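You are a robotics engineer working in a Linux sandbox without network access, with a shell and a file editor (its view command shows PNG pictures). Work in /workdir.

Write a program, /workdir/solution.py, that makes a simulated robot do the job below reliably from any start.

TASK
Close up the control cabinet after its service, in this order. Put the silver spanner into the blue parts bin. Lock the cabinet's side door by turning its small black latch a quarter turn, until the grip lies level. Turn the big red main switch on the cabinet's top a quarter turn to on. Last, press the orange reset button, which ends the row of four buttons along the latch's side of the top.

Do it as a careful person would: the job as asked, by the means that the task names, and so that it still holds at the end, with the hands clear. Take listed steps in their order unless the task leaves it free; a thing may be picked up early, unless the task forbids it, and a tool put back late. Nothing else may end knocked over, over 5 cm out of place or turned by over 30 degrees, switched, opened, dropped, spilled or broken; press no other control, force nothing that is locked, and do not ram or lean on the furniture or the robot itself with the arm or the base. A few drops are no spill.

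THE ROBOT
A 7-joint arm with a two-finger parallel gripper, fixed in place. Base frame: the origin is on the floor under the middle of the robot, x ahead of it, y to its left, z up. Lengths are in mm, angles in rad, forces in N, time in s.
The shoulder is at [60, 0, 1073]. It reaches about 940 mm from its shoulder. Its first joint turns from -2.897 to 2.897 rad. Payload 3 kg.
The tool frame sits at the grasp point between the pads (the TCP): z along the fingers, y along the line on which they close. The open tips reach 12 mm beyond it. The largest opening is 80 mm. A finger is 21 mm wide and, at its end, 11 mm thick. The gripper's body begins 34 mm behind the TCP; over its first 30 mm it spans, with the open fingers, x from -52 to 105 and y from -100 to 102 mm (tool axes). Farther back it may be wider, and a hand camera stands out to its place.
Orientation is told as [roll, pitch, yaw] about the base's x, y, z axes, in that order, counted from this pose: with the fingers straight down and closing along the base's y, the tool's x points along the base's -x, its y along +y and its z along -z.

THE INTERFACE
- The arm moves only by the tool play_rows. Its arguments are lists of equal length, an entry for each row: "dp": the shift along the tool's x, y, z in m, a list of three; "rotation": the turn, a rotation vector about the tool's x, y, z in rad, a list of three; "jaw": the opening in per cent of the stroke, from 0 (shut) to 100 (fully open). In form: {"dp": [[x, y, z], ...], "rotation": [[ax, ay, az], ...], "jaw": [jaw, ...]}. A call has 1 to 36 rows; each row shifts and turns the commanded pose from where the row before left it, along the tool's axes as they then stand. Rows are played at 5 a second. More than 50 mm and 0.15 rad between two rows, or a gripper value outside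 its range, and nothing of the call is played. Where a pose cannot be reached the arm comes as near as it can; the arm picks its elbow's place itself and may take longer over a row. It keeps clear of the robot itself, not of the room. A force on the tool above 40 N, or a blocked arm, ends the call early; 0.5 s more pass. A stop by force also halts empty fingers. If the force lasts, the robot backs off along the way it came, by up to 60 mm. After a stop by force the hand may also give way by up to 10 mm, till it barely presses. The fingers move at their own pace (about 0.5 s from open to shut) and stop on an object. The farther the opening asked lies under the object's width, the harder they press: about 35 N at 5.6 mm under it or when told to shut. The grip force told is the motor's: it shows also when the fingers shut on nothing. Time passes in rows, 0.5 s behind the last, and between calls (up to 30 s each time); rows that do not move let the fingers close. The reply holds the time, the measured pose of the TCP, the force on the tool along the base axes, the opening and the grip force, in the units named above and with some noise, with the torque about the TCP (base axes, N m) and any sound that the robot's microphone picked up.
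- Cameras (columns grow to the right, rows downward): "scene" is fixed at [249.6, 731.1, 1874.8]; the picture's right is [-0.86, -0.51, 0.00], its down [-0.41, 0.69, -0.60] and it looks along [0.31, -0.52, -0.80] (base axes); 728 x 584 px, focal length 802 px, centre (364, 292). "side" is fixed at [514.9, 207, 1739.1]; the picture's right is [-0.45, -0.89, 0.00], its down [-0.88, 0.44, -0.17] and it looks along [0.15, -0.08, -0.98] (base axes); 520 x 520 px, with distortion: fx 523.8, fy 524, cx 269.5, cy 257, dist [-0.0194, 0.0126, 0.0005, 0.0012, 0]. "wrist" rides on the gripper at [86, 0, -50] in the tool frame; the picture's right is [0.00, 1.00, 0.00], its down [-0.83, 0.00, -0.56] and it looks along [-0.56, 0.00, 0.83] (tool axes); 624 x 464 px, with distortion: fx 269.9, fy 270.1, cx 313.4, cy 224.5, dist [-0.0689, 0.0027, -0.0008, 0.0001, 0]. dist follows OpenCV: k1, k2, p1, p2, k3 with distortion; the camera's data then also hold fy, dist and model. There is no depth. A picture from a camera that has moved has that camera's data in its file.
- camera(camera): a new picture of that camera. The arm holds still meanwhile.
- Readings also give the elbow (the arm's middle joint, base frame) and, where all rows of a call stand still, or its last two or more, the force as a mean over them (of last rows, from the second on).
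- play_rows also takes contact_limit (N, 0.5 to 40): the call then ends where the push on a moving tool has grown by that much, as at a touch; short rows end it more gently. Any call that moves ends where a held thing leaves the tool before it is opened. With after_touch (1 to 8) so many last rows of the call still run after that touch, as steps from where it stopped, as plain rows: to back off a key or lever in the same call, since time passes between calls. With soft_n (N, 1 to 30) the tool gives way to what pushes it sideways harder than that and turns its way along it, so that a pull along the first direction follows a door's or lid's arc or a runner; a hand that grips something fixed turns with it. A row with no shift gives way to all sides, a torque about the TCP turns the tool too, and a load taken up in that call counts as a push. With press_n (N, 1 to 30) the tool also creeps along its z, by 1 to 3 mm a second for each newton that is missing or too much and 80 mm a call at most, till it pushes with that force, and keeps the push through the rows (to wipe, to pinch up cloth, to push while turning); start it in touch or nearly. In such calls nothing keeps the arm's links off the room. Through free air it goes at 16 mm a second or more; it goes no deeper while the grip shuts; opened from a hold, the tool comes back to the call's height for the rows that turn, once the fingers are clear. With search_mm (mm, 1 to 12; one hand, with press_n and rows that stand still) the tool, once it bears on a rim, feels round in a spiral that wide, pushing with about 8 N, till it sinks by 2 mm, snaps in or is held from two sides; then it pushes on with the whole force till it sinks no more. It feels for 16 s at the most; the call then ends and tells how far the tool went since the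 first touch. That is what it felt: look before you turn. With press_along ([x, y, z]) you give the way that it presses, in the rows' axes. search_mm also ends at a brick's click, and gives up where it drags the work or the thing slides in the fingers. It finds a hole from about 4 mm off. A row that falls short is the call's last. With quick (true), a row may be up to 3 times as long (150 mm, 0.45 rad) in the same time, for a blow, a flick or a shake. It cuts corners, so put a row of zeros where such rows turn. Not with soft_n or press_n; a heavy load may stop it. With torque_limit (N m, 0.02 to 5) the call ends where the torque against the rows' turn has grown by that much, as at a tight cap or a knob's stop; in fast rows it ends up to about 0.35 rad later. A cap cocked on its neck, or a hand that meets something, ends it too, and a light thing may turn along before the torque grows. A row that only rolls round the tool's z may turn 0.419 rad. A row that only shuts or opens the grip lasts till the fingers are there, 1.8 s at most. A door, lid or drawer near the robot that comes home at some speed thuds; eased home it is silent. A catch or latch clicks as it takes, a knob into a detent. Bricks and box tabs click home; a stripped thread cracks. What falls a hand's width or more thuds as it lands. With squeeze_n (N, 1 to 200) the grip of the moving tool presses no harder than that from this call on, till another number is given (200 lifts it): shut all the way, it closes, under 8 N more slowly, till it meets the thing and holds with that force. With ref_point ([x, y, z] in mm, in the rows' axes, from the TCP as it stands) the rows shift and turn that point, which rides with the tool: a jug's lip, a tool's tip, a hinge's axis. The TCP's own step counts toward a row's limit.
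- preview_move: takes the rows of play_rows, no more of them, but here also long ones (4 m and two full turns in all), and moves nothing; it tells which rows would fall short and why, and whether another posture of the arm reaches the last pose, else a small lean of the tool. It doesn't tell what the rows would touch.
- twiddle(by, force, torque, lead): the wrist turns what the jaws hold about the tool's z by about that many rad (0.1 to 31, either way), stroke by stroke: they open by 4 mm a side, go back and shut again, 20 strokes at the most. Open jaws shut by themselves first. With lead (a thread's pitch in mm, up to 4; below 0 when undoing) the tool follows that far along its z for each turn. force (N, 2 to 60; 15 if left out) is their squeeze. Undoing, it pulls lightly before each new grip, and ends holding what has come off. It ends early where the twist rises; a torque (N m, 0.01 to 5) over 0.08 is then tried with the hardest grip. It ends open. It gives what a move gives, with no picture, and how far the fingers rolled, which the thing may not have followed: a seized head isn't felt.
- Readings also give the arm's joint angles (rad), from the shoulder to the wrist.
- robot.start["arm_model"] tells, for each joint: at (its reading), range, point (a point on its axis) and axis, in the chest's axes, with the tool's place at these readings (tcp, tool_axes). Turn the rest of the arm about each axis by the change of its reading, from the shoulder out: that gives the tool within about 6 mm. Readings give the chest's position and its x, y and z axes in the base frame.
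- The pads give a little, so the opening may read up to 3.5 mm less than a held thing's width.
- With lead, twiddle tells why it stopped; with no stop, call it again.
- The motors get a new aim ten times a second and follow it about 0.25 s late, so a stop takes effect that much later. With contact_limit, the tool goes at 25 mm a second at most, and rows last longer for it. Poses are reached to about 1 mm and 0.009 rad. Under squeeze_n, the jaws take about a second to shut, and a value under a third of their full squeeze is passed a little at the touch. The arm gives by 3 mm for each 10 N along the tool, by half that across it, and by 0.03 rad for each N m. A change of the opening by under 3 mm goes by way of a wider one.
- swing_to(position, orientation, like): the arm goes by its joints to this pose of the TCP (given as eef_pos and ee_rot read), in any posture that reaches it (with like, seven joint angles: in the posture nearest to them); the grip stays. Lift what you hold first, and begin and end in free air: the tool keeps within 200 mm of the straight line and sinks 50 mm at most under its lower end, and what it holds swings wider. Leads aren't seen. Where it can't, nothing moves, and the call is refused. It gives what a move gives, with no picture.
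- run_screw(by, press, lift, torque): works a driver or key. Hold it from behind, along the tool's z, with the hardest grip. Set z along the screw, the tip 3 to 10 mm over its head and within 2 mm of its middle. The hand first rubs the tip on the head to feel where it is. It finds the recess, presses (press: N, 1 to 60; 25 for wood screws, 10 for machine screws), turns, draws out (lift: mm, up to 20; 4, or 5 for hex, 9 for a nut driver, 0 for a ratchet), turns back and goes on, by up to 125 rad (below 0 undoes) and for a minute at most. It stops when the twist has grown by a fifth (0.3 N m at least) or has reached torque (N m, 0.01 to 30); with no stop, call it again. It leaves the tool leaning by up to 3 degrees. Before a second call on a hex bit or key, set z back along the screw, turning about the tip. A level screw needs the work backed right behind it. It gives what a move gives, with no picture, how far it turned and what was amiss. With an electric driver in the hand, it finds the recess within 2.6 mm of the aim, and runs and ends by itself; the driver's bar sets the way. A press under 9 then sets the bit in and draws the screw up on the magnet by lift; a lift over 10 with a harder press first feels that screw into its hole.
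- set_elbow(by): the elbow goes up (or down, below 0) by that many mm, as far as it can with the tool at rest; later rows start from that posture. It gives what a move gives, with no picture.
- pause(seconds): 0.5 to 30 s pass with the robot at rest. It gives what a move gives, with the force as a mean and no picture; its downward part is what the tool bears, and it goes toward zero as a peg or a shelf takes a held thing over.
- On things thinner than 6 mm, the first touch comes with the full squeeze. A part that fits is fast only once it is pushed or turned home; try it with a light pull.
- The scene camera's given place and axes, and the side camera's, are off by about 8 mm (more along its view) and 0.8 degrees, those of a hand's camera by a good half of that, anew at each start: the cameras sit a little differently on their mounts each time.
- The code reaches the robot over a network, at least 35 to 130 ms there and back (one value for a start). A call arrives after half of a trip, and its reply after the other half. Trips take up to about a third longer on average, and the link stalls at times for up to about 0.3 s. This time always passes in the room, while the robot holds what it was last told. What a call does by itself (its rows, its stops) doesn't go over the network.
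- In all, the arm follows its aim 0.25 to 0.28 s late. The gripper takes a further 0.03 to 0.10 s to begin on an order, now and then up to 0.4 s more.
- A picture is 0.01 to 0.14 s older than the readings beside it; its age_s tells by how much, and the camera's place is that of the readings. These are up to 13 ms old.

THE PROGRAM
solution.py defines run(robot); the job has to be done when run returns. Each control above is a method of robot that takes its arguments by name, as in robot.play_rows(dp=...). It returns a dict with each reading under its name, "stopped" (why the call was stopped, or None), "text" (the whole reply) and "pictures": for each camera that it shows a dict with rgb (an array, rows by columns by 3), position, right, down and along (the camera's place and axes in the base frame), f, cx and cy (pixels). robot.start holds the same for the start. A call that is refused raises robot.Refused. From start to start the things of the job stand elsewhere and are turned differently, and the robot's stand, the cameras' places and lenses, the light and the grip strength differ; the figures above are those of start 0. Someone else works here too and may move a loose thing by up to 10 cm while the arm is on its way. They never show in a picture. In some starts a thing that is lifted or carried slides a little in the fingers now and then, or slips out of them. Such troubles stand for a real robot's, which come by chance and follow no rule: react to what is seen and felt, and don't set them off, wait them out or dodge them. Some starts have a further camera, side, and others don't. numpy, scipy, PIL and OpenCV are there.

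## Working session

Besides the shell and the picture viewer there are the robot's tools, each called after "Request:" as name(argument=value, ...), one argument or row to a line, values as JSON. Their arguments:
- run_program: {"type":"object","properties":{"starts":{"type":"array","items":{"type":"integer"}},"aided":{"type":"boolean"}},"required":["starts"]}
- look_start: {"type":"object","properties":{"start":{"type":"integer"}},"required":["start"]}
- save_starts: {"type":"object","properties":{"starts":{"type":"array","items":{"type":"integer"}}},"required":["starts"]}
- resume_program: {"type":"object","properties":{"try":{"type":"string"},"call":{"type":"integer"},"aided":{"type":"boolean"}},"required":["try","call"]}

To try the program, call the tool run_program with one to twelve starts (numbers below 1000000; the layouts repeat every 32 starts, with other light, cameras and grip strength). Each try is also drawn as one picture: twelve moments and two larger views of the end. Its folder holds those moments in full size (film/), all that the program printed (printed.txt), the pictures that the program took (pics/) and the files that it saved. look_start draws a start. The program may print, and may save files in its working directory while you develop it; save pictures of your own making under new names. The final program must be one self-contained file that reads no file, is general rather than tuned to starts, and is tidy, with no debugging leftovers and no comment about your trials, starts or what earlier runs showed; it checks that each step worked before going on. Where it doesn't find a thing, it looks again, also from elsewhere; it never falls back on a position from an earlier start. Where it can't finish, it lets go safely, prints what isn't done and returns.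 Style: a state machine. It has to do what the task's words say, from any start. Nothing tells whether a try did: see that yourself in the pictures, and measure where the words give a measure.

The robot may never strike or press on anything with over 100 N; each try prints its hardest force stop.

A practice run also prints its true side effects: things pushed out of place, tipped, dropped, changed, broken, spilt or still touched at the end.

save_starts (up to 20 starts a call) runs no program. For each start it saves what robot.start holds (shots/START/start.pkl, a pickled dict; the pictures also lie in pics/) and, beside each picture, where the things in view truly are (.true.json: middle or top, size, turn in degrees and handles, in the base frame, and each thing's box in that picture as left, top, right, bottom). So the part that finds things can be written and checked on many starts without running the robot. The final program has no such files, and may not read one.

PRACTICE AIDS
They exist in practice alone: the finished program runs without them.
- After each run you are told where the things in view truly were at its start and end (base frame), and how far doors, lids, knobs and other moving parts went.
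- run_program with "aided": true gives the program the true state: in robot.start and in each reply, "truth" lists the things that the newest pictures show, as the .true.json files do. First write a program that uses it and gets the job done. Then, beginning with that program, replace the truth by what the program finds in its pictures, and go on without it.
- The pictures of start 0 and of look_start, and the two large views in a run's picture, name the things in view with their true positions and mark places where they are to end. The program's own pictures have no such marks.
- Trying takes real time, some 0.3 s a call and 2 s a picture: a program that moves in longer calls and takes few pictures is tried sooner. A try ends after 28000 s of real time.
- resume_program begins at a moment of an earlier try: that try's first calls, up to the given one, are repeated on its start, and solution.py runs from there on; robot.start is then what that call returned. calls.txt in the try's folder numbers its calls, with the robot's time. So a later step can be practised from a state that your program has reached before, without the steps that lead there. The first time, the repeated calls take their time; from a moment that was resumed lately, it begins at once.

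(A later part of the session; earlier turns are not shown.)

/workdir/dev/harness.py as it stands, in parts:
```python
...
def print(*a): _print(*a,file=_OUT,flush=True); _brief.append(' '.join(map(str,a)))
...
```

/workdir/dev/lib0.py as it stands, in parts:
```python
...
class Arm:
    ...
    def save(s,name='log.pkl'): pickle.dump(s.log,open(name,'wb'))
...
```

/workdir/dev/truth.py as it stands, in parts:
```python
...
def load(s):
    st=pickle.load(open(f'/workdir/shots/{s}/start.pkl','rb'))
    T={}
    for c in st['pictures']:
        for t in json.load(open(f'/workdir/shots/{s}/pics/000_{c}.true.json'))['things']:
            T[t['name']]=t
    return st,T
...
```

Request:
run_program(
  starts=[288,289,290,291,292,293,294,295,296,297,298],
)

```text
start 288: the program ran to its end; ended at 210 s after 105 calls; force stops 0; side effects: none; picture: runs/060_start288/film.png
truly, at the start (base frame, mm): spanner middle [819.0, 150.0, 734.0], turned 117.0 degrees; parts bin middle [915.0, 245.0, 792.0], turned -135.0 degrees; cabinet latch middle [498.0, 122.0, 602.0], turned to 0.0 degrees (shut 0.0, open 90.0); main switch middle [623.0, 35.0, 753.0], turned to 0.0 degrees (shut 0.0, open 90.0); reset button middle [530.0, 75.0, 743.0], slid to -0.0 (shut 0.0, open 4.0)
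truly, at the end (base frame, mm): spanner middle [899.0, 235.0, 738.0], turned 113.0 degrees; parts bin middle [915.0, 245.0, 792.0], turned -135.0 degrees; cabinet latch middle [496.0, 121.0, 600.0], turned to 90.0 degrees (shut 0.0, open 90.0); main switch middle [624.0, 33.0, 753.0], turned to 90.0 degrees (shut 0.0, open 90.0); reset button middle [530.0, 75.0, 743.0], slid to -0.0 (shut 0.0, open 4.0); belt stop button middle [561.0, 106.0, 738.0], slid to -0.0 (shut 0.0, open 4.0); belt back button middle [597.0, 142.0, 738.0], slid to -0.0 (shut 0.0, open 4.0); belt start button middle [632.0, 177.0, 738.0], slid to -0.0 (shut 0.0, open 4.0); vacuum on button middle [665.0, -59.0, 743.0], slid to -0.0 (shut 0.0, open 4.0); vacuum off button middle [696.0, -28.0, 738.0], slid to -0.0 (shut 0.0, open 4.0); lift down button middle [731.0, 7.0, 738.0], slid to -0.0 (shut 0.0, open 4.0); lift up button middle [766.0, 43.0, 738.0], slid to -0.0 (shut 0.0, open 4.0); control pendant middle [529.0, -52.0, 602.0], turned -45.0 degrees; emergency stop middle [585.0, -168.0, 613.0], slid to 0.0 (shut 0.0, open 7.0)
truly, parts that move: cabinet latch turns from 0 (shut) to 90 (open) degrees: 0 at the start, 0 to 90 on the way, 90 at the end; main switch turns from 0 (shut) to 90 (open) degrees: 0 at the start, 0 to 90 on the way, 90 at the end; reset button slides from 0 (shut) to 4 (open) mm: -0 at the start, -0 to 4 on the way, -0 at the end; belt stop button slides from 0 (shut) to 4 (open) mm: -0 at the start, -0 to -0 on the way, -0 at the end; belt back button slides from 0 (shut) to 4 (open) mm: -0 at the start, -0 to -0 on the way, -0 at the end; vacuum off button slides from 0 (shut) to 4 (open) mm: -0 at the start, -0 to -0 on the way, -0 at the end; lift down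 button slides from 0 (shut) to 4 (open) mm: -0 at the start, -0 to -0 on the way, -0 at the end; vacuum on button slides from 0 (shut) to 4 (open) mm: -0 at the start, -0 to -0 on the way, -0 at the end
FIND_CABINET
CALIBRATE
SURVEY
CHOOSE
DRAG
SURVEY
CHOOSE
GRASP
STOW
CHECK_BIN
RETURN_BIN
REACH_LATCH
TURN_LATCH
TURN_LATCH
REACH_SWITCH
TURN_SWITCH
TURN_SWITCH
PRESS_RESET
The cabinet is closed up.

start 289: the program ran to its end; ended at 215 s after 111 calls; force stops 0; side effects: none; picture: runs/060_start289/film.png
truly, at the start (base frame, mm): spanner middle [606.0, 444.0, 734.0], turned -179.0 degrees; parts bin middle [661.0, 650.0, 792.0], turned -177.0 degrees; cabinet latch middle [516.0, 188.0, 602.0], turned to 0.0 degrees (shut 0.0, open 90.0); main switch middle [666.0, 215.0, 753.0], turned to 0.0 degrees (shut 0.0, open 90.0); reset button middle [572.0, 178.0, 743.0], slid to -0.0 (shut 0.0, open 4.0); belt stop button middle [572.0, 222.0, 738.0], slid to -0.0 (shut 0.0, open 4.0); belt back button middle [572.0, 272.0, 738.0], slid to -0.0 (shut 0.0, open 4.0); belt start button middle [572.0, 322.0, 738.0], slid to -0.0 (shut 0.0, open 4.0)
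truly, at the end (base frame, mm): spanner middle [640.0, 654.0, 738.0], turned 114.0 degrees; parts bin middle [661.0, 650.0, 792.0], turned -177.0 degrees; cabinet latch middle [516.0, 186.0, 600.0], turned to 89.9 degrees (shut 0.0, open 90.0); main switch middle [668.0, 215.0, 753.0], turned to 90.0 degrees (shut 0.0, open 90.0); reset button middle [572.0, 178.0, 743.0], slid to -0.0 (shut 0.0, open 4.0); belt stop button middle [572.0, 222.0, 738.0], slid to -0.0 (shut 0.0, open 4.0); belt back button middle [572.0, 272.0, 738.0], slid to -0.0 (shut 0.0, open 4.0); belt start button middle [572.0, 322.0, 738.0], slid to -0.0 (shut 0.0, open 4.0); vacuum on button middle [762.0, 178.0, 743.0], slid to -0.0 (shut 0.0, open 4.0); vacuum off button middle [762.0, 222.0, 738.0], slid to -0.0 (shut 0.0, open 4.0); lift down button middle [762.0, 272.0, 738.0], slid to -0.0 (shut 0.0, open 4.0); lift up button middle [762.0, 322.0, 738.0], slid to -0.0 (shut 0.0, open 4.0); control pendant middle [661.0, 88.0, 602.0], turned 0.0 degrees; emergency stop middle [783.0, 44.0, 613.0], slid to 0.0 (shut 0.0, open 7.0)
truly, parts that move: cabinet latch turns from 0 (shut) to 90 (open) degrees: 0 at the start, 0 to 89.9 on the way, 89.9 at the end; main switch turns from 0 (shut) to 90 (open) degrees: 0 at the start, 0 to 90 on the way, 90 at the end; reset button slides from 0 (shut) to 4 (open) mm: -0 at the start, -0 to 4 on the way, -0 at the end; belt stop button slides from 0 (shut) to 4 (open) mm: -0 at the start, -0 to -0 on the way, -0 at the end; belt back button slides from 0 (shut) to 4 (open) mm: -0 at the start, -0 to -0 on the way, -0 at the end; belt start button slides from 0 (shut) to 4 (open) mm: -0 at the start, -0 to -0 on the way, -0 at the end; vacuum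 off button slides from 0 (shut) to 4 (open) mm: -0 at the start, -0 to -0 on the way, -0 at the end; vacuum on button slides from 0 (shut) to 4 (open) mm: -0 at the start, -0 to -0 on the way, -0 at the end
FIND_CABINET
CALIBRATE
SURVEY
CHOOSE
DRAG
SURVEY
CHOOSE
GRASP
STOW
CHECK_BIN
RETURN_BIN
REACH_LATCH
TURN_LATCH
TURN_LATCH
REACH_SWITCH
TURN_SWITCH
TURN_SWITCH
PRESS_RESET
The cabinet is closed up.

start 290: the program ran to its end; ended at 150 s after 75 calls; force stops 0; side effects: none; picture: runs/060_start290/film.png
truly, at the start (base frame, mm): spanner middle [743.0, 59.0, 734.0], turned 165.0 degrees; parts bin middle [899.0, 168.0, 792.0], turned 32.0 degrees; cabinet latch middle [498.0, -20.0, 602.0], turned to 0.0 degrees (shut 0.0, open 90.0); main switch middle [623.0, -107.0, 753.0], turned to 0.0 degrees (shut 0.0, open 90.0); reset button middle [530.0, -66.0, 743.0], slid to -0.0 (shut 0.0, open 4.0)
truly, at the end (base frame, mm): spanner middle [902.0, 154.0, 738.0], turned 147.0 degrees; parts bin middle [899.0, 168.0, 792.0], turned 32.0 degrees; cabinet latch middle [496.0, -21.0, 600.0], turned to 89.8 degrees (shut 0.0, open 90.0); main switch middle [624.0, -108.0, 753.0], turned to 90.0 degrees (shut 0.0, open 90.0); reset button middle [530.0, -66.0, 743.0], slid to -0.0 (shut 0.0, open 4.0); belt stop button middle [561.0, -35.0, 738.0], slid to -0.0 (shut 0.0, open 4.0); belt back button middle [597.0, 0.0, 738.0], slid to -0.0 (shut 0.0, open 4.0); belt start button middle [632.0, 35.0, 738.0], slid to -0.0 (shut 0.0, open 4.0); vacuum on button middle [665.0, -201.0, 743.0], slid to -0.0 (shut 0.0, open 4.0); vacuum off button middle [696.0, -170.0, 738.0], slid to -0.0 (shut 0.0, open 4.0); lift down button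 middle [731.0, -134.0, 738.0], slid to -0.0 (shut 0.0, open 4.0); lift up button middle [767.0, -99.0, 738.0], slid to -0.0 (shut 0.0, open 4.0); control pendant middle [529.0, -193.0, 602.0], turned -45.0 degrees; emergency stop middle [585.0, -310.0, 613.0], slid to 0.0 (shut 0.0, open 7.0)
truly, parts that move: cabinet latch turns from 0 (shut) to 90 (open) degrees: 0 at the start, 0 to 89.8 on the way, 89.8 at the end; main switch turns from 0 (shut) to 90 (open) degrees: 0 at the start, 0 to 90 on the way, 90 at the end; reset button slides from 0 (shut) to 4 (open) mm: -0 at the start, -0 to 4 on the way, -0 at the end; vacuum off button slides from 0 (shut) to 4 (open) mm: -0 at the start, -0 to -0 on the way, -0 at the end; vacuum on button slides from 0 (shut) to 4 (open) mm: -0 at the start, -0 to -0 on the way, -0 at the end; lift down button slides from 0 (shut) to 4 (open) mm: -0 at the start, -0 to -0 on the way, -0 at the end; belt stop button slides from 0 (shut) to 4 (open) mm: -0 at the start, -0 to -0 on the way, -0 at the end; belt back button slides from 0 (shut) to 4 (open) mm: -0 at the start, -0 to -0 on the way, -0 at the end
FIND_CABINET
CALIBRATE
SURVEY
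CHOOSE
GRASP
STOW
CHECK_BIN
RETURN_BIN
REACH_LATCH
TURN_LATCH
TURN_LATCH
REACH_SWITCH
TURN_SWITCH
TURN_SWITCH
PRESS_RESET
The cabinet is closed up.

start 291: the program ran to its end; ended at 153 s after 80 calls; force stops 0; side effects: none; picture: runs/060_start291/film.png
truly, at the start (base frame, mm): spanner middle [167.0, 752.0, 734.0], turned -97.0 degrees; parts bin middle [13.0, 885.0, 792.0], turned 111.0 degrees; cabinet latch middle [232.0, 498.0, 602.0], turned to 0.0 degrees (shut 0.0, open 90.0); main switch middle [319.0, 623.0, 753.0], turned to 0.0 degrees (shut 0.0, open 90.0); reset button middle [279.0, 530.0, 743.0], slid to -0.0 (shut 0.0, open 4.0); belt start button middle [177.0, 632.0, 738.0], slid to -0.0 (shut 0.0, open 4.0); belt back button middle [212.0, 597.0, 738.0], slid to -0.0 (shut 0.0, open 4.0)
truly, at the end (base frame, mm): spanner middle [28.0, 881.0, 738.0], turned 19.0 degrees; parts bin middle [13.0, 885.0, 792.0], turned 111.0 degrees; cabinet latch middle [233.0, 496.0, 600.0], turned to 89.8 degrees (shut 0.0, open 90.0); main switch middle [320.0, 624.0, 753.0], turned to 90.0 degrees (shut 0.0, open 90.0); reset button middle [279.0, 530.0, 743.0], slid to -0.0 (shut 0.0, open 4.0); belt stop button middle [248.0, 561.0, 738.0], slid to -0.0 (shut 0.0, open 4.0); belt back button middle [212.0, 597.0, 738.0], slid to -0.0 (shut 0.0, open 4.0); belt start button middle [177.0, 632.0, 738.0], slid to -0.0 (shut 0.0, open 4.0); vacuum on button middle [413.0, 665.0, 743.0], slid to -0.0 (shut 0.0, open 4.0); vacuum off button middle [382.0, 696.0, 738.0], slid to -0.0 (shut 0.0, open 4.0); lift down button middle [347.0, 731.0, 738.0], slid to -0.0 (shut 0.0, open 4.0); lift up button middle [311.0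, 766.0, 738.0], slid to -0.0 (shut 0.0, open 4.0); control pendant middle [406.0, 529.0, 602.0], turned 45.0 degrees; pendant power button middle [507.0, 600.0, 667.0], slid to -0.0 (shut 0.0, open 3.0); emergency stop middle [522.0, 585.0, 613.0], slid to 0.0 (shut 0.0, open 7.0)
truly, parts that move: cabinet latch turns from 0 (shut) to 90 (open) degrees: 0 at the start, 0 to 89.8 on the way, 89.8 at the end; main switch turns from 0 (shut) to 90 (open) degrees: 0 at the start, 0 to 90 on the way, 90 at the end; reset button slides from 0 (shut) to 4 (open) mm: -0 at the start, -0 to 4 on the way, -0 at the end; belt start button slides from 0 (shut) to 4 (open) mm: -0 at the start, -0 to -0 on the way, -0 at the end; belt back button slides from 0 (shut) to 4 (open) mm: -0 at the start, -0 to -0 on the way, -0 at the end; vacuum off button slides from 0 (shut) to 4 (open) mm: -0 at the start, -0 to -0 on the way, -0 at the end; belt stop button slides from 0 (shut) to 4 (open) mm: -0 at the start, -0 to -0 on the way, -0 at the end; vacuum on button slides from 0 (shut) to 4 (open) mm: -0 at the start, -0 to -0 on the way, -0 at the end
FIND_CABINET
CALIBRATE
SURVEY
CHOOSE
GRASP
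STOW
CHECK_BIN
RETURN_BIN
REACH_LATCH
TURN_LATCH
TURN_LATCH
REACH_SWITCH
TURN_SWITCH
TURN_SWITCH
PRESS_RESET
The cabinet is closed up.

start 292: the program ran to its end; ended at 244 s after 126 calls; force stops 0; side effects: none; picture: runs/060_start292/film.png
truly, at the start (base frame, mm): spanner middle [465.0, 660.0, 734.0], turned 0.0 degrees; parts bin middle [422.0, 835.0, 792.0], turned 6.0 degrees; cabinet latch middle [266.0, 438.0, 602.0], turned to 0.0 degrees (shut 0.0, open 90.0); main switch middle [416.0, 465.0, 753.0], turned to 0.0 degrees (shut 0.0, open 90.0); reset button middle [322.0, 428.0, 743.0], slid to -0.0 (shut 0.0, open 4.0); belt stop button middle [322.0, 472.0, 738.0], slid to -0.0 (shut 0.0, open 4.0); belt back button middle [322.0, 522.0, 738.0], slid to -0.0 (shut 0.0, open 4.0); belt start button middle [322.0, 572.0, 738.0], slid to -0.0 (shut 0.0, open 4.0)
truly, at the end (base frame, mm): spanner middle [431.0, 860.0, 738.0], turned -87.0 degrees; parts bin middle [424.0, 836.0, 792.0], turned 7.0 degrees; cabinet latch middle [266.0, 436.0, 600.0], turned to 90.0 degrees (shut 0.0, open 90.0); main switch middle [418.0, 465.0, 753.0], turned to 90.0 degrees (shut 0.0, open 90.0); reset button middle [322.0, 428.0, 743.0], slid to -0.0 (shut 0.0, open 4.0); belt stop button middle [322.0, 472.0, 738.0], slid to -0.0 (shut 0.0, open 4.0); belt back button middle [322.0, 522.0, 738.0], slid to -0.0 (shut 0.0, open 4.0); belt start button middle [322.0, 572.0, 738.0], slid to -0.0 (shut 0.0, open 4.0); vacuum on button middle [512.0, 428.0, 743.0], slid to -0.0 (shut 0.0, open 4.0); vacuum off button middle [512.0, 472.0, 738.0], slid to -0.0 (shut 0.0, open 4.0); lift down button middle [512.0, 522.0, 738.0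], slid to -0.0 (shut 0.0, open 4.0); lift up button middle [512.0, 572.0, 738.0], slid to -0.0 (shut 0.0, open 4.0); control pendant middle [411.0, 338.0, 602.0], turned 0.0 degrees; emergency stop middle [533.0, 294.0, 613.0], slid to 0.0 (shut 0.0, open 7.0)
truly, parts that move: cabinet latch turns from 0 (shut) to 90 (open) degrees: 0 at the start, 0 to 90 on the way, 90 at the end; main switch turns from 0 (shut) to 90 (open) degrees: 0 at the start, 0 to 90 on the way, 90 at the end; reset button slides from 0 (shut) to 4 (open) mm: -0 at the start, -0 to 4 on the way, -0 at the end; belt stop button slides from 0 (shut) to 4 (open) mm: -0 at the start, -0 to -0 on the way, -0 at the end; belt back button slides from 0 (shut) to 4 (open) mm: -0 at the start, -0 to -0 on the way, -0 at the end; belt start button slides from 0 (shut) to 4 (open) mm: -0 at the start, -0 to -0 on the way, -0 at the end; vacuum on button slides from 0 (shut) to 4 (open) mm: -0 at the start, -0 to -0 on the way, -0 at the end; vacuum off button slides from 0 (shut) to 4 (open) mm: -0 at the start, -0 to -0 on the way, -0 at the end
FIND_CABINET
CALIBRATE
SURVEY
CHOOSE
SLIDE_BIN
SURVEY
CHOOSE
GRASP
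STOW
CHECK_BIN
RETURN_BIN
CHECK_BIN
RETURN_BIN
REACH_LATCH
TURN_LATCH
TURN_LATCH
REACH_SWITCH
TURN_SWITCH
TURN_SWITCH
PRESS_RESET
The cabinet is closed up.

start 293: the program ran to its end; ended at 214 s after 112 calls; force stops 0; side effects: none; picture: runs/060_start293/film.png
truly, at the start (base frame, mm): spanner middle [323.0, 710.0, 734.0], turned 0.0 degrees; parts bin middle [334.0, 885.0, 792.0], turned -54.0 degrees; cabinet latch middle [216.0, 488.0, 602.0], turned to 0.0 degrees (shut 0.0, open 90.0); main switch middle [366.0, 515.0, 753.0], turned to 0.0 degrees (shut 0.0, open 90.0); reset button middle [272.0, 478.0, 743.0], slid to -0.0 (shut 0.0, open 4.0)
truly, at the end (base frame, mm): spanner middle [348.0, 901.0, 738.0], turned 39.0 degrees; parts bin middle [334.0, 885.0, 792.0], turned -54.0 degrees; cabinet latch middle [216.0, 486.0, 600.0], turned to 90.0 degrees (shut 0.0, open 90.0); main switch middle [368.0, 515.0, 753.0], turned to 90.0 degrees (shut 0.0, open 90.0); reset button middle [272.0, 478.0, 743.0], slid to -0.0 (shut 0.0, open 4.0); belt stop button middle [272.0, 522.0, 738.0], slid to -0.0 (shut 0.0, open 4.0); belt back button middle [272.0, 572.0, 738.0], slid to -0.0 (shut 0.0, open 4.0); belt start button middle [272.0, 622.0, 738.0], slid to -0.0 (shut 0.0, open 4.0); vacuum on button middle [462.0, 478.0, 743.0], slid to -0.0 (shut 0.0, open 4.0); vacuum off button middle [462.0, 522.0, 738.0], slid to -0.0 (shut 0.0, open 4.0); lift down button middle [462.0, 572.0, 738.0], slid to -0.0 (shut 0.0, open 4.0); lift up button middle [462.0, 622.0, 738.0], slid to -0.0 (shut 0.0, open 4.0); control pendant middle [361.0, 388.0, 602.0], turned 0.0 degrees; pendant power button middle [483.0, 366.0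, 667.0], slid to -0.0 (shut 0.0, open 3.0); emergency stop middle [483.0, 344.0, 613.0], slid to 0.0 (shut 0.0, open 7.0)
truly, parts that move: cabinet latch turns from 0 (shut) to 90 (open) degrees: 0 at the start, 0 to 90 on the way, 90 at the end; main switch turns from 0 (shut) to 90 (open) degrees: 0 at the start, 0 to 90 on the way, 90 at the end; reset button slides from 0 (shut) to 4 (open) mm: -0 at the start, -0 to 4 on the way, -0 at the end; vacuum off button slides from 0 (shut) to 4 (open) mm: -0 at the start, -0 to -0 on the way, -0 at the end; lift down button slides from 0 (shut) to 4 (open) mm: -0 at the start, -0 to -0 on the way, -0 at the end; vacuum on button slides from 0 (shut) to 4 (open) mm: -0 at the start, -0 to -0 on the way, -0 at the end; belt stop button slides from 0 (shut) to 4 (open) mm: -0 at the start, -0 to -0 on the way, -0 at the end; belt back button slides from 0 (shut) to 4 (open) mm: -0 at the start, -0 to -0 on the way, -0 at the end
FIND_CABINET
CALIBRATE
SURVEY
CHOOSE
DRAG
SURVEY
CHOOSE
GRASP
STOW
CHECK_BIN
RETURN_BIN
REACH_LATCH
TURN_LATCH
TURN_LATCH
REACH_SWITCH
TURN_SWITCH
TURN_SWITCH
PRESS_RESET
The cabinet is closed up.

start 294: the program ran to its end; ended at 202 s after 103 calls; force stops 0; side effects: none; picture: runs/060_start294/film.png
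truly, at the start (base frame, mm): spanner middle [420.0, 629.0, 734.0], turned 0.0 degrees; parts bin middle [457.0, 815.0, 792.0], turned 38.0 degrees; cabinet latch middle [266.0, 438.0, 602.0], turned to 0.0 degrees (shut 0.0, open 90.0); main switch middle [416.0, 465.0, 753.0], turned to 0.0 degrees (shut 0.0, open 90.0); reset button middle [322.0, 428.0, 743.0], slid to -0.0 (shut 0.0, open 4.0)
truly, at the end (base frame, mm): spanner middle [450.0, 816.0, 738.0], turned -30.0 degrees; parts bin middle [457.0, 815.0, 792.0], turned 38.0 degrees; cabinet latch middle [266.0, 436.0, 600.0], turned to 89.7 degrees (shut 0.0, open 90.0); main switch middle [418.0, 465.0, 753.0], turned to 90.0 degrees (shut 0.0, open 90.0); reset button middle [322.0, 428.0, 743.0], slid to -0.0 (shut 0.0, open 4.0); belt stop button middle [322.0, 472.0, 738.0], slid to -0.0 (shut 0.0, open 4.0); belt back button middle [322.0, 522.0, 738.0], slid to -0.0 (shut 0.0, open 4.0); belt start button middle [322.0, 572.0, 738.0], slid to -0.0 (shut 0.0, open 4.0); vacuum on button middle [512.0, 428.0, 743.0], slid to -0.0 (shut 0.0, open 4.0); vacuum off button middle [512.0, 472.0, 738.0], slid to -0.0 (shut 0.0, open 4.0); lift down button middle [512.0, 522.0, 738.0], slid to -0.0 (shut 0.0, open 4.0); lift up button middle [512.0, 572.0, 738.0], slid to -0.0 (shut 0.0, open 4.0); control pendant middle [411.0, 338.0, 602.0], turned 0.0 degrees; pendant power button middle [533.0, 316.0, 667.0], slid to -0.0 (shut 0.0, open 3.0); emergency stop middle [533.0, 294.0, 613.0], slid to 0.0 (shut 0.0, open 7.0)
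truly, parts that move: cabinet latch turns from 0 (shut) to 90 (open) degrees: 0 at the start, 0 to 89.7 on the way, 89.7 at the end; main switch turns from 0 (shut) to 90 (open) degrees: 0 at the start, 0 to 90 on the way, 90 at the end; reset button slides from 0 (shut) to 4 (open) mm: -0 at the start, -0 to 4 on the way, -0 at the end; belt stop button slides from 0 (shut) to 4 (open) mm: -0 at the start, -0 to -0 on the way, -0 at the end; vacuum off button slides from 0 (shut) to 4 (open) mm: -0 at the start, -0 to -0 on the way, -0 at the end; vacuum on button slides from 0 (shut) to 4 (open) mm: -0 at the start, -0 to -0 on the way, -0 at the end; belt back button slides from 0 (shut) to 4 (open) mm: -0 at the start, -0 to -0 on the way, -0 at the end; lift down button slides from 0 (shut) to 4 (open) mm: -0 at the start, -0 to -0 on the way, -0 at the end
FIND_CABINET
CALIBRATE
SURVEY
CHOOSE
DRAG
SURVEY
CHOOSE
GRASP
STOW
CHECK_BIN
RETURN_BIN
REACH_LATCH
TURN_LATCH
TURN_LATCH
REACH_SWITCH
TURN_SWITCH
TURN_SWITCH
PRESS_RESET
The cabinet is closed up.

start 295: the program ran to its end; ended at 358 s after 164 calls; force stops 0; side effects: none; picture: runs/060_start295/film.png
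truly, at the start (base frame, mm): spanner middle [800.0, 27.0, 734.0], turned -54.0 degrees; parts bin middle [873.0, 171.0, 792.0], turned 34.0 degrees; cabinet latch middle [498.0, -20.0, 602.0], turned to -0.0 degrees (shut 0.0, open 90.0); main switch middle [623.0, -107.0, 753.0], turned to 0.0 degrees (shut 0.0, open 90.0); reset button middle [530.0, -66.0, 743.0], slid to -0.0 (shut 0.0, open 4.0)
truly, at the end (base frame, mm): spanner middle [877.0, 169.0, 738.0], turned -41.0 degrees; parts bin middle [873.0, 171.0, 793.0], turned 34.0 degrees; cabinet latch middle [496.0, -21.0, 600.0], turned to 89.8 degrees (shut 0.0, open 90.0); main switch middle [624.0, -108.0, 753.0], turned to 90.0 degrees (shut 0.0, open 90.0); reset button middle [530.0, -66.0, 743.0], slid to -0.0 (shut 0.0, open 4.0); belt stop button middle [561.0, -35.0, 738.0], slid to -0.0 (shut 0.0, open 4.0); belt back button middle [597.0, 0.0, 738.0], slid to -0.0 (shut 0.0, open 4.0); belt start button middle [632.0, 35.0, 738.0], slid to -0.0 (shut 0.0, open 4.0); vacuum on button middle [665.0, -201.0, 743.0], slid to -0.0 (shut 0.0, open 4.0); vacuum off button middle [696.0, -170.0, 738.0], slid to -0.0 (shut 0.0, open 4.0); lift down button middle [731.0, -134.0, 738.0], slid to -0.0 (shut 0.0, open 4.0); lift up button middle [767.0, -99.0, 738.0], slid to -0.0 (shut 0.0, open 4.0); control pendant middle [529.0, -193.0, 602.0], turned -45.0 degrees; pendant power button middle [600.0, -295.0, 667.0], slid to -0.0 (shut 0.0, open 3.0); emergency stop middle [585.0, -310.0, 613.0], slid to 0.0 (shut 0.0, open 7.0)
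truly, parts that move: cabinet latch turns from 0 (shut) to 90 (open) degrees: -0 at the start, -0 to 89.8 on the way, 89.8 at the end; main switch turns from 0 (shut) to 90 (open) degrees: 0 at the start, 0 to 90 on the way, 90 at the end; reset button slides from 0 (shut) to 4 (open) mm: -0 at the start, -0 to 4 on the way, -0 at the end; vacuum off button slides from 0 (shut) to 4 (open) mm: -0 at the start, -0 to -0 on the way, -0 at the end; vacuum on button slides from 0 (shut) to 4 (open) mm: -0 at the start, -0 to -0 on the way, -0 at the end; lift down button slides from 0 (shut) to 4 (open) mm: -0 at the start, -0 to -0 on the way, -0 at the end; belt stop button slides from 0 (shut) to 4 (open) mm: -0 at the start, -0 to -0 on the way, -0 at the end; belt back button slides from 0 (shut) to 4 (open) mm: -0 at the start, -0 to -0 on the way, -0 at the end
FIND_CABINET
CALIBRATE
SURVEY
CHOOSE
DRAG
SURVEY
CHOOSE
GRASP
STOW
CHECK_BIN
SURVEY
CHOOSE
GRASP
STOW
CHECK_BIN
SURVEY
CHOOSE
GRASP
STOW
CHECK_BIN
RETURN_BIN
REACH_LATCH
TURN_LATCH
TURN_LATCH
REACH_SWITCH
TURN_SWITCH
TURN_SWITCH
PRESS_RESET
The cabinet is closed up.

start 296: the program ran to its end; ended at 206 s after 99 calls; force stops 0; side effects: none; picture: runs/060_start296/film.png
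truly, at the start (base frame, mm): spanner middle [693.0, 510.0, 734.0], turned 0.0 degrees; parts bin middle [644.0, 685.0, 792.0], turned -126.0 degrees; cabinet latch middle [516.0, 288.0, 602.0], turned to 0.0 degrees (shut 0.0, open 90.0); main switch middle [666.0, 315.0, 753.0], turned to 0.0 degrees (shut 0.0, open 90.0); reset button middle [572.0, 278.0, 743.0], slid to -0.0 (shut 0.0, open 4.0)
truly, at the end (base frame, mm): spanner middle [638.0, 684.0, 738.0], turned -13.0 degrees; parts bin middle [644.0, 685.0, 793.0], turned -126.0 degrees; cabinet latch middle [516.0, 286.0, 600.0], turned to 89.9 degrees (shut 0.0, open 90.0); main switch middle [668.0, 315.0, 753.0], turned to 90.0 degrees (shut 0.0, open 90.0); reset button middle [572.0, 278.0, 743.0], slid to -0.0 (shut 0.0, open 4.0); belt stop button middle [572.0, 322.0, 738.0], slid to -0.0 (shut 0.0, open 4.0); belt back button middle [572.0, 372.0, 738.0], slid to -0.0 (shut 0.0, open 4.0); belt start button middle [572.0, 422.0, 738.0], slid to -0.0 (shut 0.0, open 4.0); vacuum on button middle [762.0, 278.0, 743.0], slid to -0.0 (shut 0.0, open 4.0); vacuum off button middle [762.0, 322.0, 738.0], slid to -0.0 (shut 0.0, open 4.0); lift down button middle [762.0, 372.0, 738.0], slid to -0.0 (shut 0.0, open 4.0); lift up button middle [762.0, 422.0, 738.0], slid to -0.0 (shut 0.0, open 4.0); control pendant middle [661.0, 188.0, 602.0], turned 0.0 degrees; pendant power button middle [783.0, 166.0, 667.0], slid to -0.0 (shut 0.0, open 3.0); emergency stop middle [783.0, 144.0, 613.0], slid to 0.0 (shut 0.0, open 7.0)
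truly, parts that move: cabinet latch turns from 0 (shut) to 90 (open) degrees: 0 at the start, 0 to 89.9 on the way, 89.9 at the end; main switch turns from 0 (shut) to 90 (open) degrees: 0 at the start, 0 to 90 on the way, 90 at the end; reset button slides from 0 (shut) to 4 (open) mm: -0 at the start, -0 to 4 on the way, -0 at the end; vacuum off button slides from 0 (shut) to 4 (open) mm: -0 at the start, -0 to -0 on the way, -0 at the end; vacuum on button slides from 0 (shut) to 4 (open) mm: -0 at the start, -0 to -0 on the way, -0 at the end; lift down button slides from 0 (shut) to 4 (open) mm: -0 at the start, -0 to -0 on the way, -0 at the end; belt stop button slides from 0 (shut) to 4 (open) mm: -0 at the start, -0 to -0 on the way, -0 at the end; belt back button slides from 0 (shut) to 4 (open) mm: -0 at the start, -0 to -0 on the way, -0 at the end
FIND_CABINET
CALIBRATE
SURVEY
CHOOSE
DRAG
SURVEY
CHOOSE
GRASP
STOW
CHECK_BIN
RETURN_BIN
REACH_LATCH
TURN_LATCH
TURN_LATCH
REACH_SWITCH
TURN_SWITCH
TURN_SWITCH
PRESS_RESET
The cabinet is closed up.

start 297: the program ran to its end; ended at 246 s after 121 calls; force stops 0; side effects: none; picture: runs/060_start297/film.png
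truly, at the start (base frame, mm): spanner middle [620.0, 426.0, 734.0], turned 0.0 degrees; parts bin middle [647.0, 532.0, 792.0], turned -89.0 degrees; cabinet latch middle [466.0, 238.0, 602.0], turned to 0.0 degrees (shut 0.0, open 90.0); main switch middle [616.0, 265.0, 753.0], turned to 0.0 degrees (shut 0.0, open 90.0); reset button middle [522.0, 228.0, 743.0], slid to -0.0 (shut 0.0, open 4.0); belt start button middle [522.0, 372.0, 738.0], slid to -0.0 (shut 0.0, open 4.0); belt back button middle [522.0, 322.0, 738.0], slid to -0.0 (shut 0.0, open 4.0); belt stop button middle [522.0, 272.0, 738.0], slid to -0.0 (shut 0.0, open 4.0)
truly, at the end (base frame, mm): spanner middle [654.0, 538.0, 738.0], turned 15.0 degrees; parts bin middle [646.0, 535.0, 792.0], turned -89.0 degrees; cabinet latch middle [466.0, 236.0, 600.0], turned to 89.9 degrees (shut 0.0, open 90.0); main switch middle [618.0, 265.0, 753.0], turned to 90.0 degrees (shut 0.0, open 90.0); reset button middle [522.0, 228.0, 743.0], slid to -0.0 (shut 0.0, open 4.0); belt stop button middle [522.0, 272.0, 738.0], slid to -0.0 (shut 0.0, open 4.0); belt back button middle [522.0, 322.0, 738.0], slid to -0.0 (shut 0.0, open 4.0); belt start button middle [522.0, 372.0, 738.0], slid to -0.0 (shut 0.0, open 4.0); vacuum on button middle [712.0, 228.0, 743.0], slid to -0.0 (shut 0.0, open 4.0); vacuum off button middle [712.0, 272.0, 738.0], slid to -0.0 (shut 0.0, open 4.0); lift down button middle [712.0, 322.0, 738.0], slid to -0.0 (shut 0.0, open 4.0); lift up button middle [712.0, 372.0, 738.0], slid to -0.0 (shut 0.0, open 4.0); control pendant middle [611.0, 138.0, 602.0], turned 0.0 degrees; pendant power button middle [733.0, 116.0, 667.0], slid to -0.0 (shut 0.0, open 3.0); emergency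 stop middle [733.0, 94.0, 613.0], slid to 0.0 (shut 0.0, open 7.0)
truly, parts that move: cabinet latch turns from 0 (shut) to 90 (open) degrees: 0 at the start, 0 to 89.9 on the way, 89.9 at the end; main switch turns from 0 (shut) to 90 (open) degrees: 0 at the start, 0 to 90 on the way, 90 at the end; reset button slides from 0 (shut) to 4 (open) mm: -0 at the start, -0 to 4 on the way, -0 at the end; belt start button slides from 0 (shut) to 4 (open) mm: -0 at the start, -0 to -0 on the way, -0 at the end; belt back button slides from 0 (shut) to 4 (open) mm: -0 at the start, -0 to -0 on the way, -0 at the end; belt stop button slides from 0 (shut) to 4 (open) mm: -0 at the start, -0 to -0 on the way, -0 at the end; vacuum off button slides from 0 (shut) to 4 (open) mm: -0 at the start, -0 to -0 on the way, -0 at the end; vacuum on button slides from 0 (shut) to 4 (open) mm: -0 at the start, -0 to -0 on the way, -0 at the end
FIND_CABINET
CALIBRATE
SURVEY
CHOOSE
SLIDE_BIN
SURVEY
CHOOSE
GRASP
STOW
CHECK_BIN
RETURN_BIN
CHECK_BIN
RETURN_BIN
REACH_LATCH
TURN_LATCH
TURN_LATCH
REACH_SWITCH
TURN_SWITCH
TURN_SWITCH
PRESS_RESET
The cabinet is closed up.

start 298: the program ran to its end; ended at 156 s after 80 calls; force stops 0; side effects: none; picture: runs/060_start298/film.png
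truly, at the start (base frame, mm): spanner middle [750.0, -51.0, 734.0], turned -9.0 degrees; parts bin middle [915.0, 33.0, 792.0], turned -135.0 degrees; cabinet latch middle [498.0, -90.0, 602.0], turned to 0.0 degrees (shut 0.0, open 90.0); main switch middle [623.0, -177.0, 753.0], turned to 0.0 degrees (shut 0.0, open 90.0); reset button middle [530.0, -137.0, 743.0], slid to -0.0 (shut 0.0, open 4.0)
truly, at the end (base frame, mm): spanner middle [922.0, 34.0, 738.0], turned 142.0 degrees; parts bin middle [915.0, 33.0, 792.0], turned -135.0 degrees; cabinet latch middle [496.0, -91.0, 600.0], turned to 89.7 degrees (shut 0.0, open 90.0); main switch middle [624.0, -179.0, 753.0], turned to 90.0 degrees (shut 0.0, open 90.0); reset button middle [530.0, -137.0, 743.0], slid to -0.0 (shut 0.0, open 4.0); belt stop button middle [561.0, -106.0, 738.0], slid to -0.0 (shut 0.0, open 4.0); belt back button middle [597.0, -70.0, 738.0], slid to -0.0 (shut 0.0, open 4.0); belt start button middle [632.0, -35.0, 738.0], slid to -0.0 (shut 0.0, open 4.0); vacuum on button middle [665.0, -271.0, 743.0], slid to -0.0 (shut 0.0, open 4.0); vacuum off button middle [696.0, -240.0, 738.0], slid to -0.0 (shut 0.0, open 4.0); lift down button middle [731.0, -205.0, 738.0], slid to -0.0 (shut 0.0, open 4.0); lift up button middle [767.0, -169.0, 738.0], slid to -0.0 (shut 0.0, open 4.0); control pendant middle [529.0, -264.0, 602.0], turned -45.0 degrees; pendant power button middle [600.0, -366.0, 667.0], slid to -0.0 (shut 0.0, open 3.0); emergency stop middle [585.0, -381.0, 613.0], slid to 0.0 (shut 0.0, open 7.0)
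truly, parts that move: cabinet latch turns from 0 (shut) to 90 (open) degrees: 0 at the start, 0 to 89.7 on the way, 89.7 at the end; main switch turns from 0 (shut) to 90 (open) degrees: 0 at the start, 0 to 90 on the way, 90 at the end; reset button slides from 0 (shut) to 4 (open) mm: -0 at the start, -0 to 4 on the way, -0 at the end; vacuum off button slides from 0 (shut) to 4 (open) mm: -0 at the start, -0 to -0 on the way, -0 at the end; vacuum on button slides from 0 (shut) to 4 (open) mm: -0 at the start, -0 to -0 on the way, -0 at the end; belt stop button slides from 0 (shut) to 4 (open) mm: -0 at the start, -0 to -0 on the way, -0 at the end; lift down button slides from 0 (shut) to 4 (open) mm: -0 at the start, -0 to -0 on the way, -0 at the end; belt back button slides from 0 (shut) to 4 (open) mm: -0 at the start, -0 to -0 on the way, -0 at the end
FIND_CABINET
CALIBRATE
SURVEY
CHOOSE
GRASP
STOW
CHECK_BIN
RETURN_BIN
REACH_LATCH
TURN_LATCH
TURN_LATCH
REACH_SWITCH
TURN_SWITCH
TURN_SWITCH
PRESS_RESET
The cabinet is closed up.
```

```bash
cd /workdir && cmp solution.py runs/060_start298/solution.py && cmp solution.py runs/058_start267/solution.py && echo same && python - <<'E'
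import glob,json,re
from PIL import Image, ImageDraw
import numpy as np
sheets=[]
for r in ('058_start268','059_start282','059_start286','060_start295'):
    fs=sorted(glob.glob(f'runs/{r}/pics/*_wrist.png'))
    zs=[json.load(open(f[:-3]+'json'))['position'][2] for f in fs]
    print(r,[(f[-13:-10],round(z)) for f,z in zip(fs,zs) if z<830 and z>700])
    low=[i for i,z in enumerate(zs) if 770<z<830]
    for i in low[:-1]: sheets.append((r,[fs[i],fs[i+1]]))
m=Image.new('RGB',(312*len(sheets),464))
for k,(r,ff) in enumerate(sheets):
    for j,f in enumerate(ff):
        im=Image.open(f).convert('RGB').resize((312,232)); ImageDraw.Draw(im).text((4,4),r[-3:]+' '+f[-13:-10],fill=(255,255,0)); m.paste(im,(312*k,232*j))
m.save('dev/v.jpg',quality=90)
E
```

```text
same
058_start268 [('069', 778), ('137', 778)]
059_start282 [('064', 778), ('102', 792)]
059_start286 [('066', 792), ('135', 792)]
060_start295 [('063', 792), ('103', 778), ('140', 792)]
```

View /workdir/dev/v.jpg

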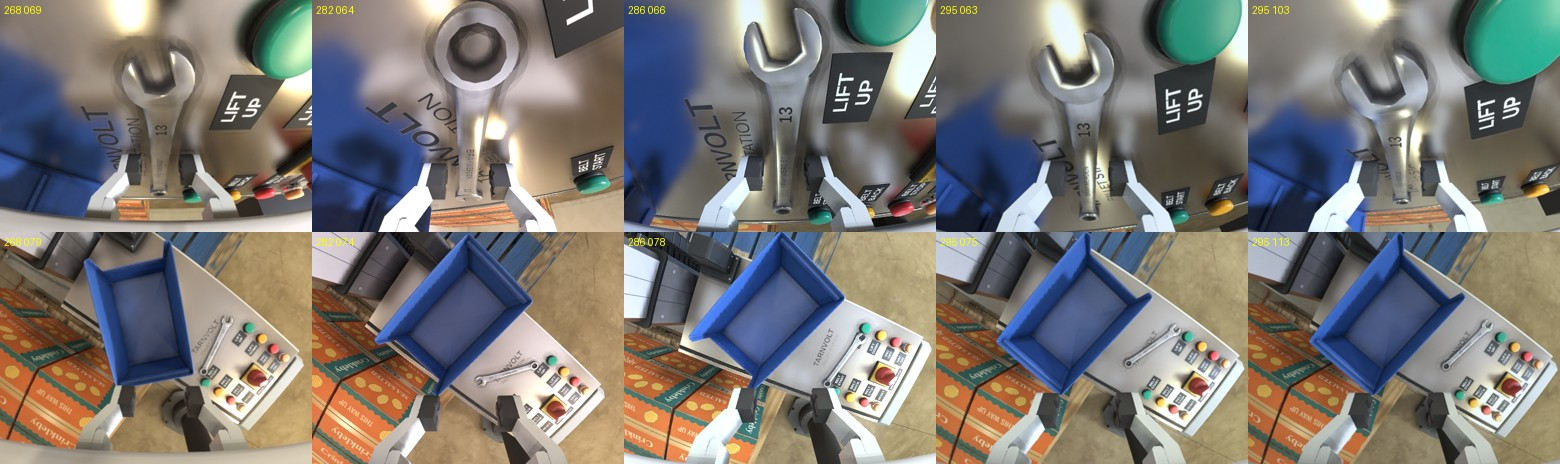

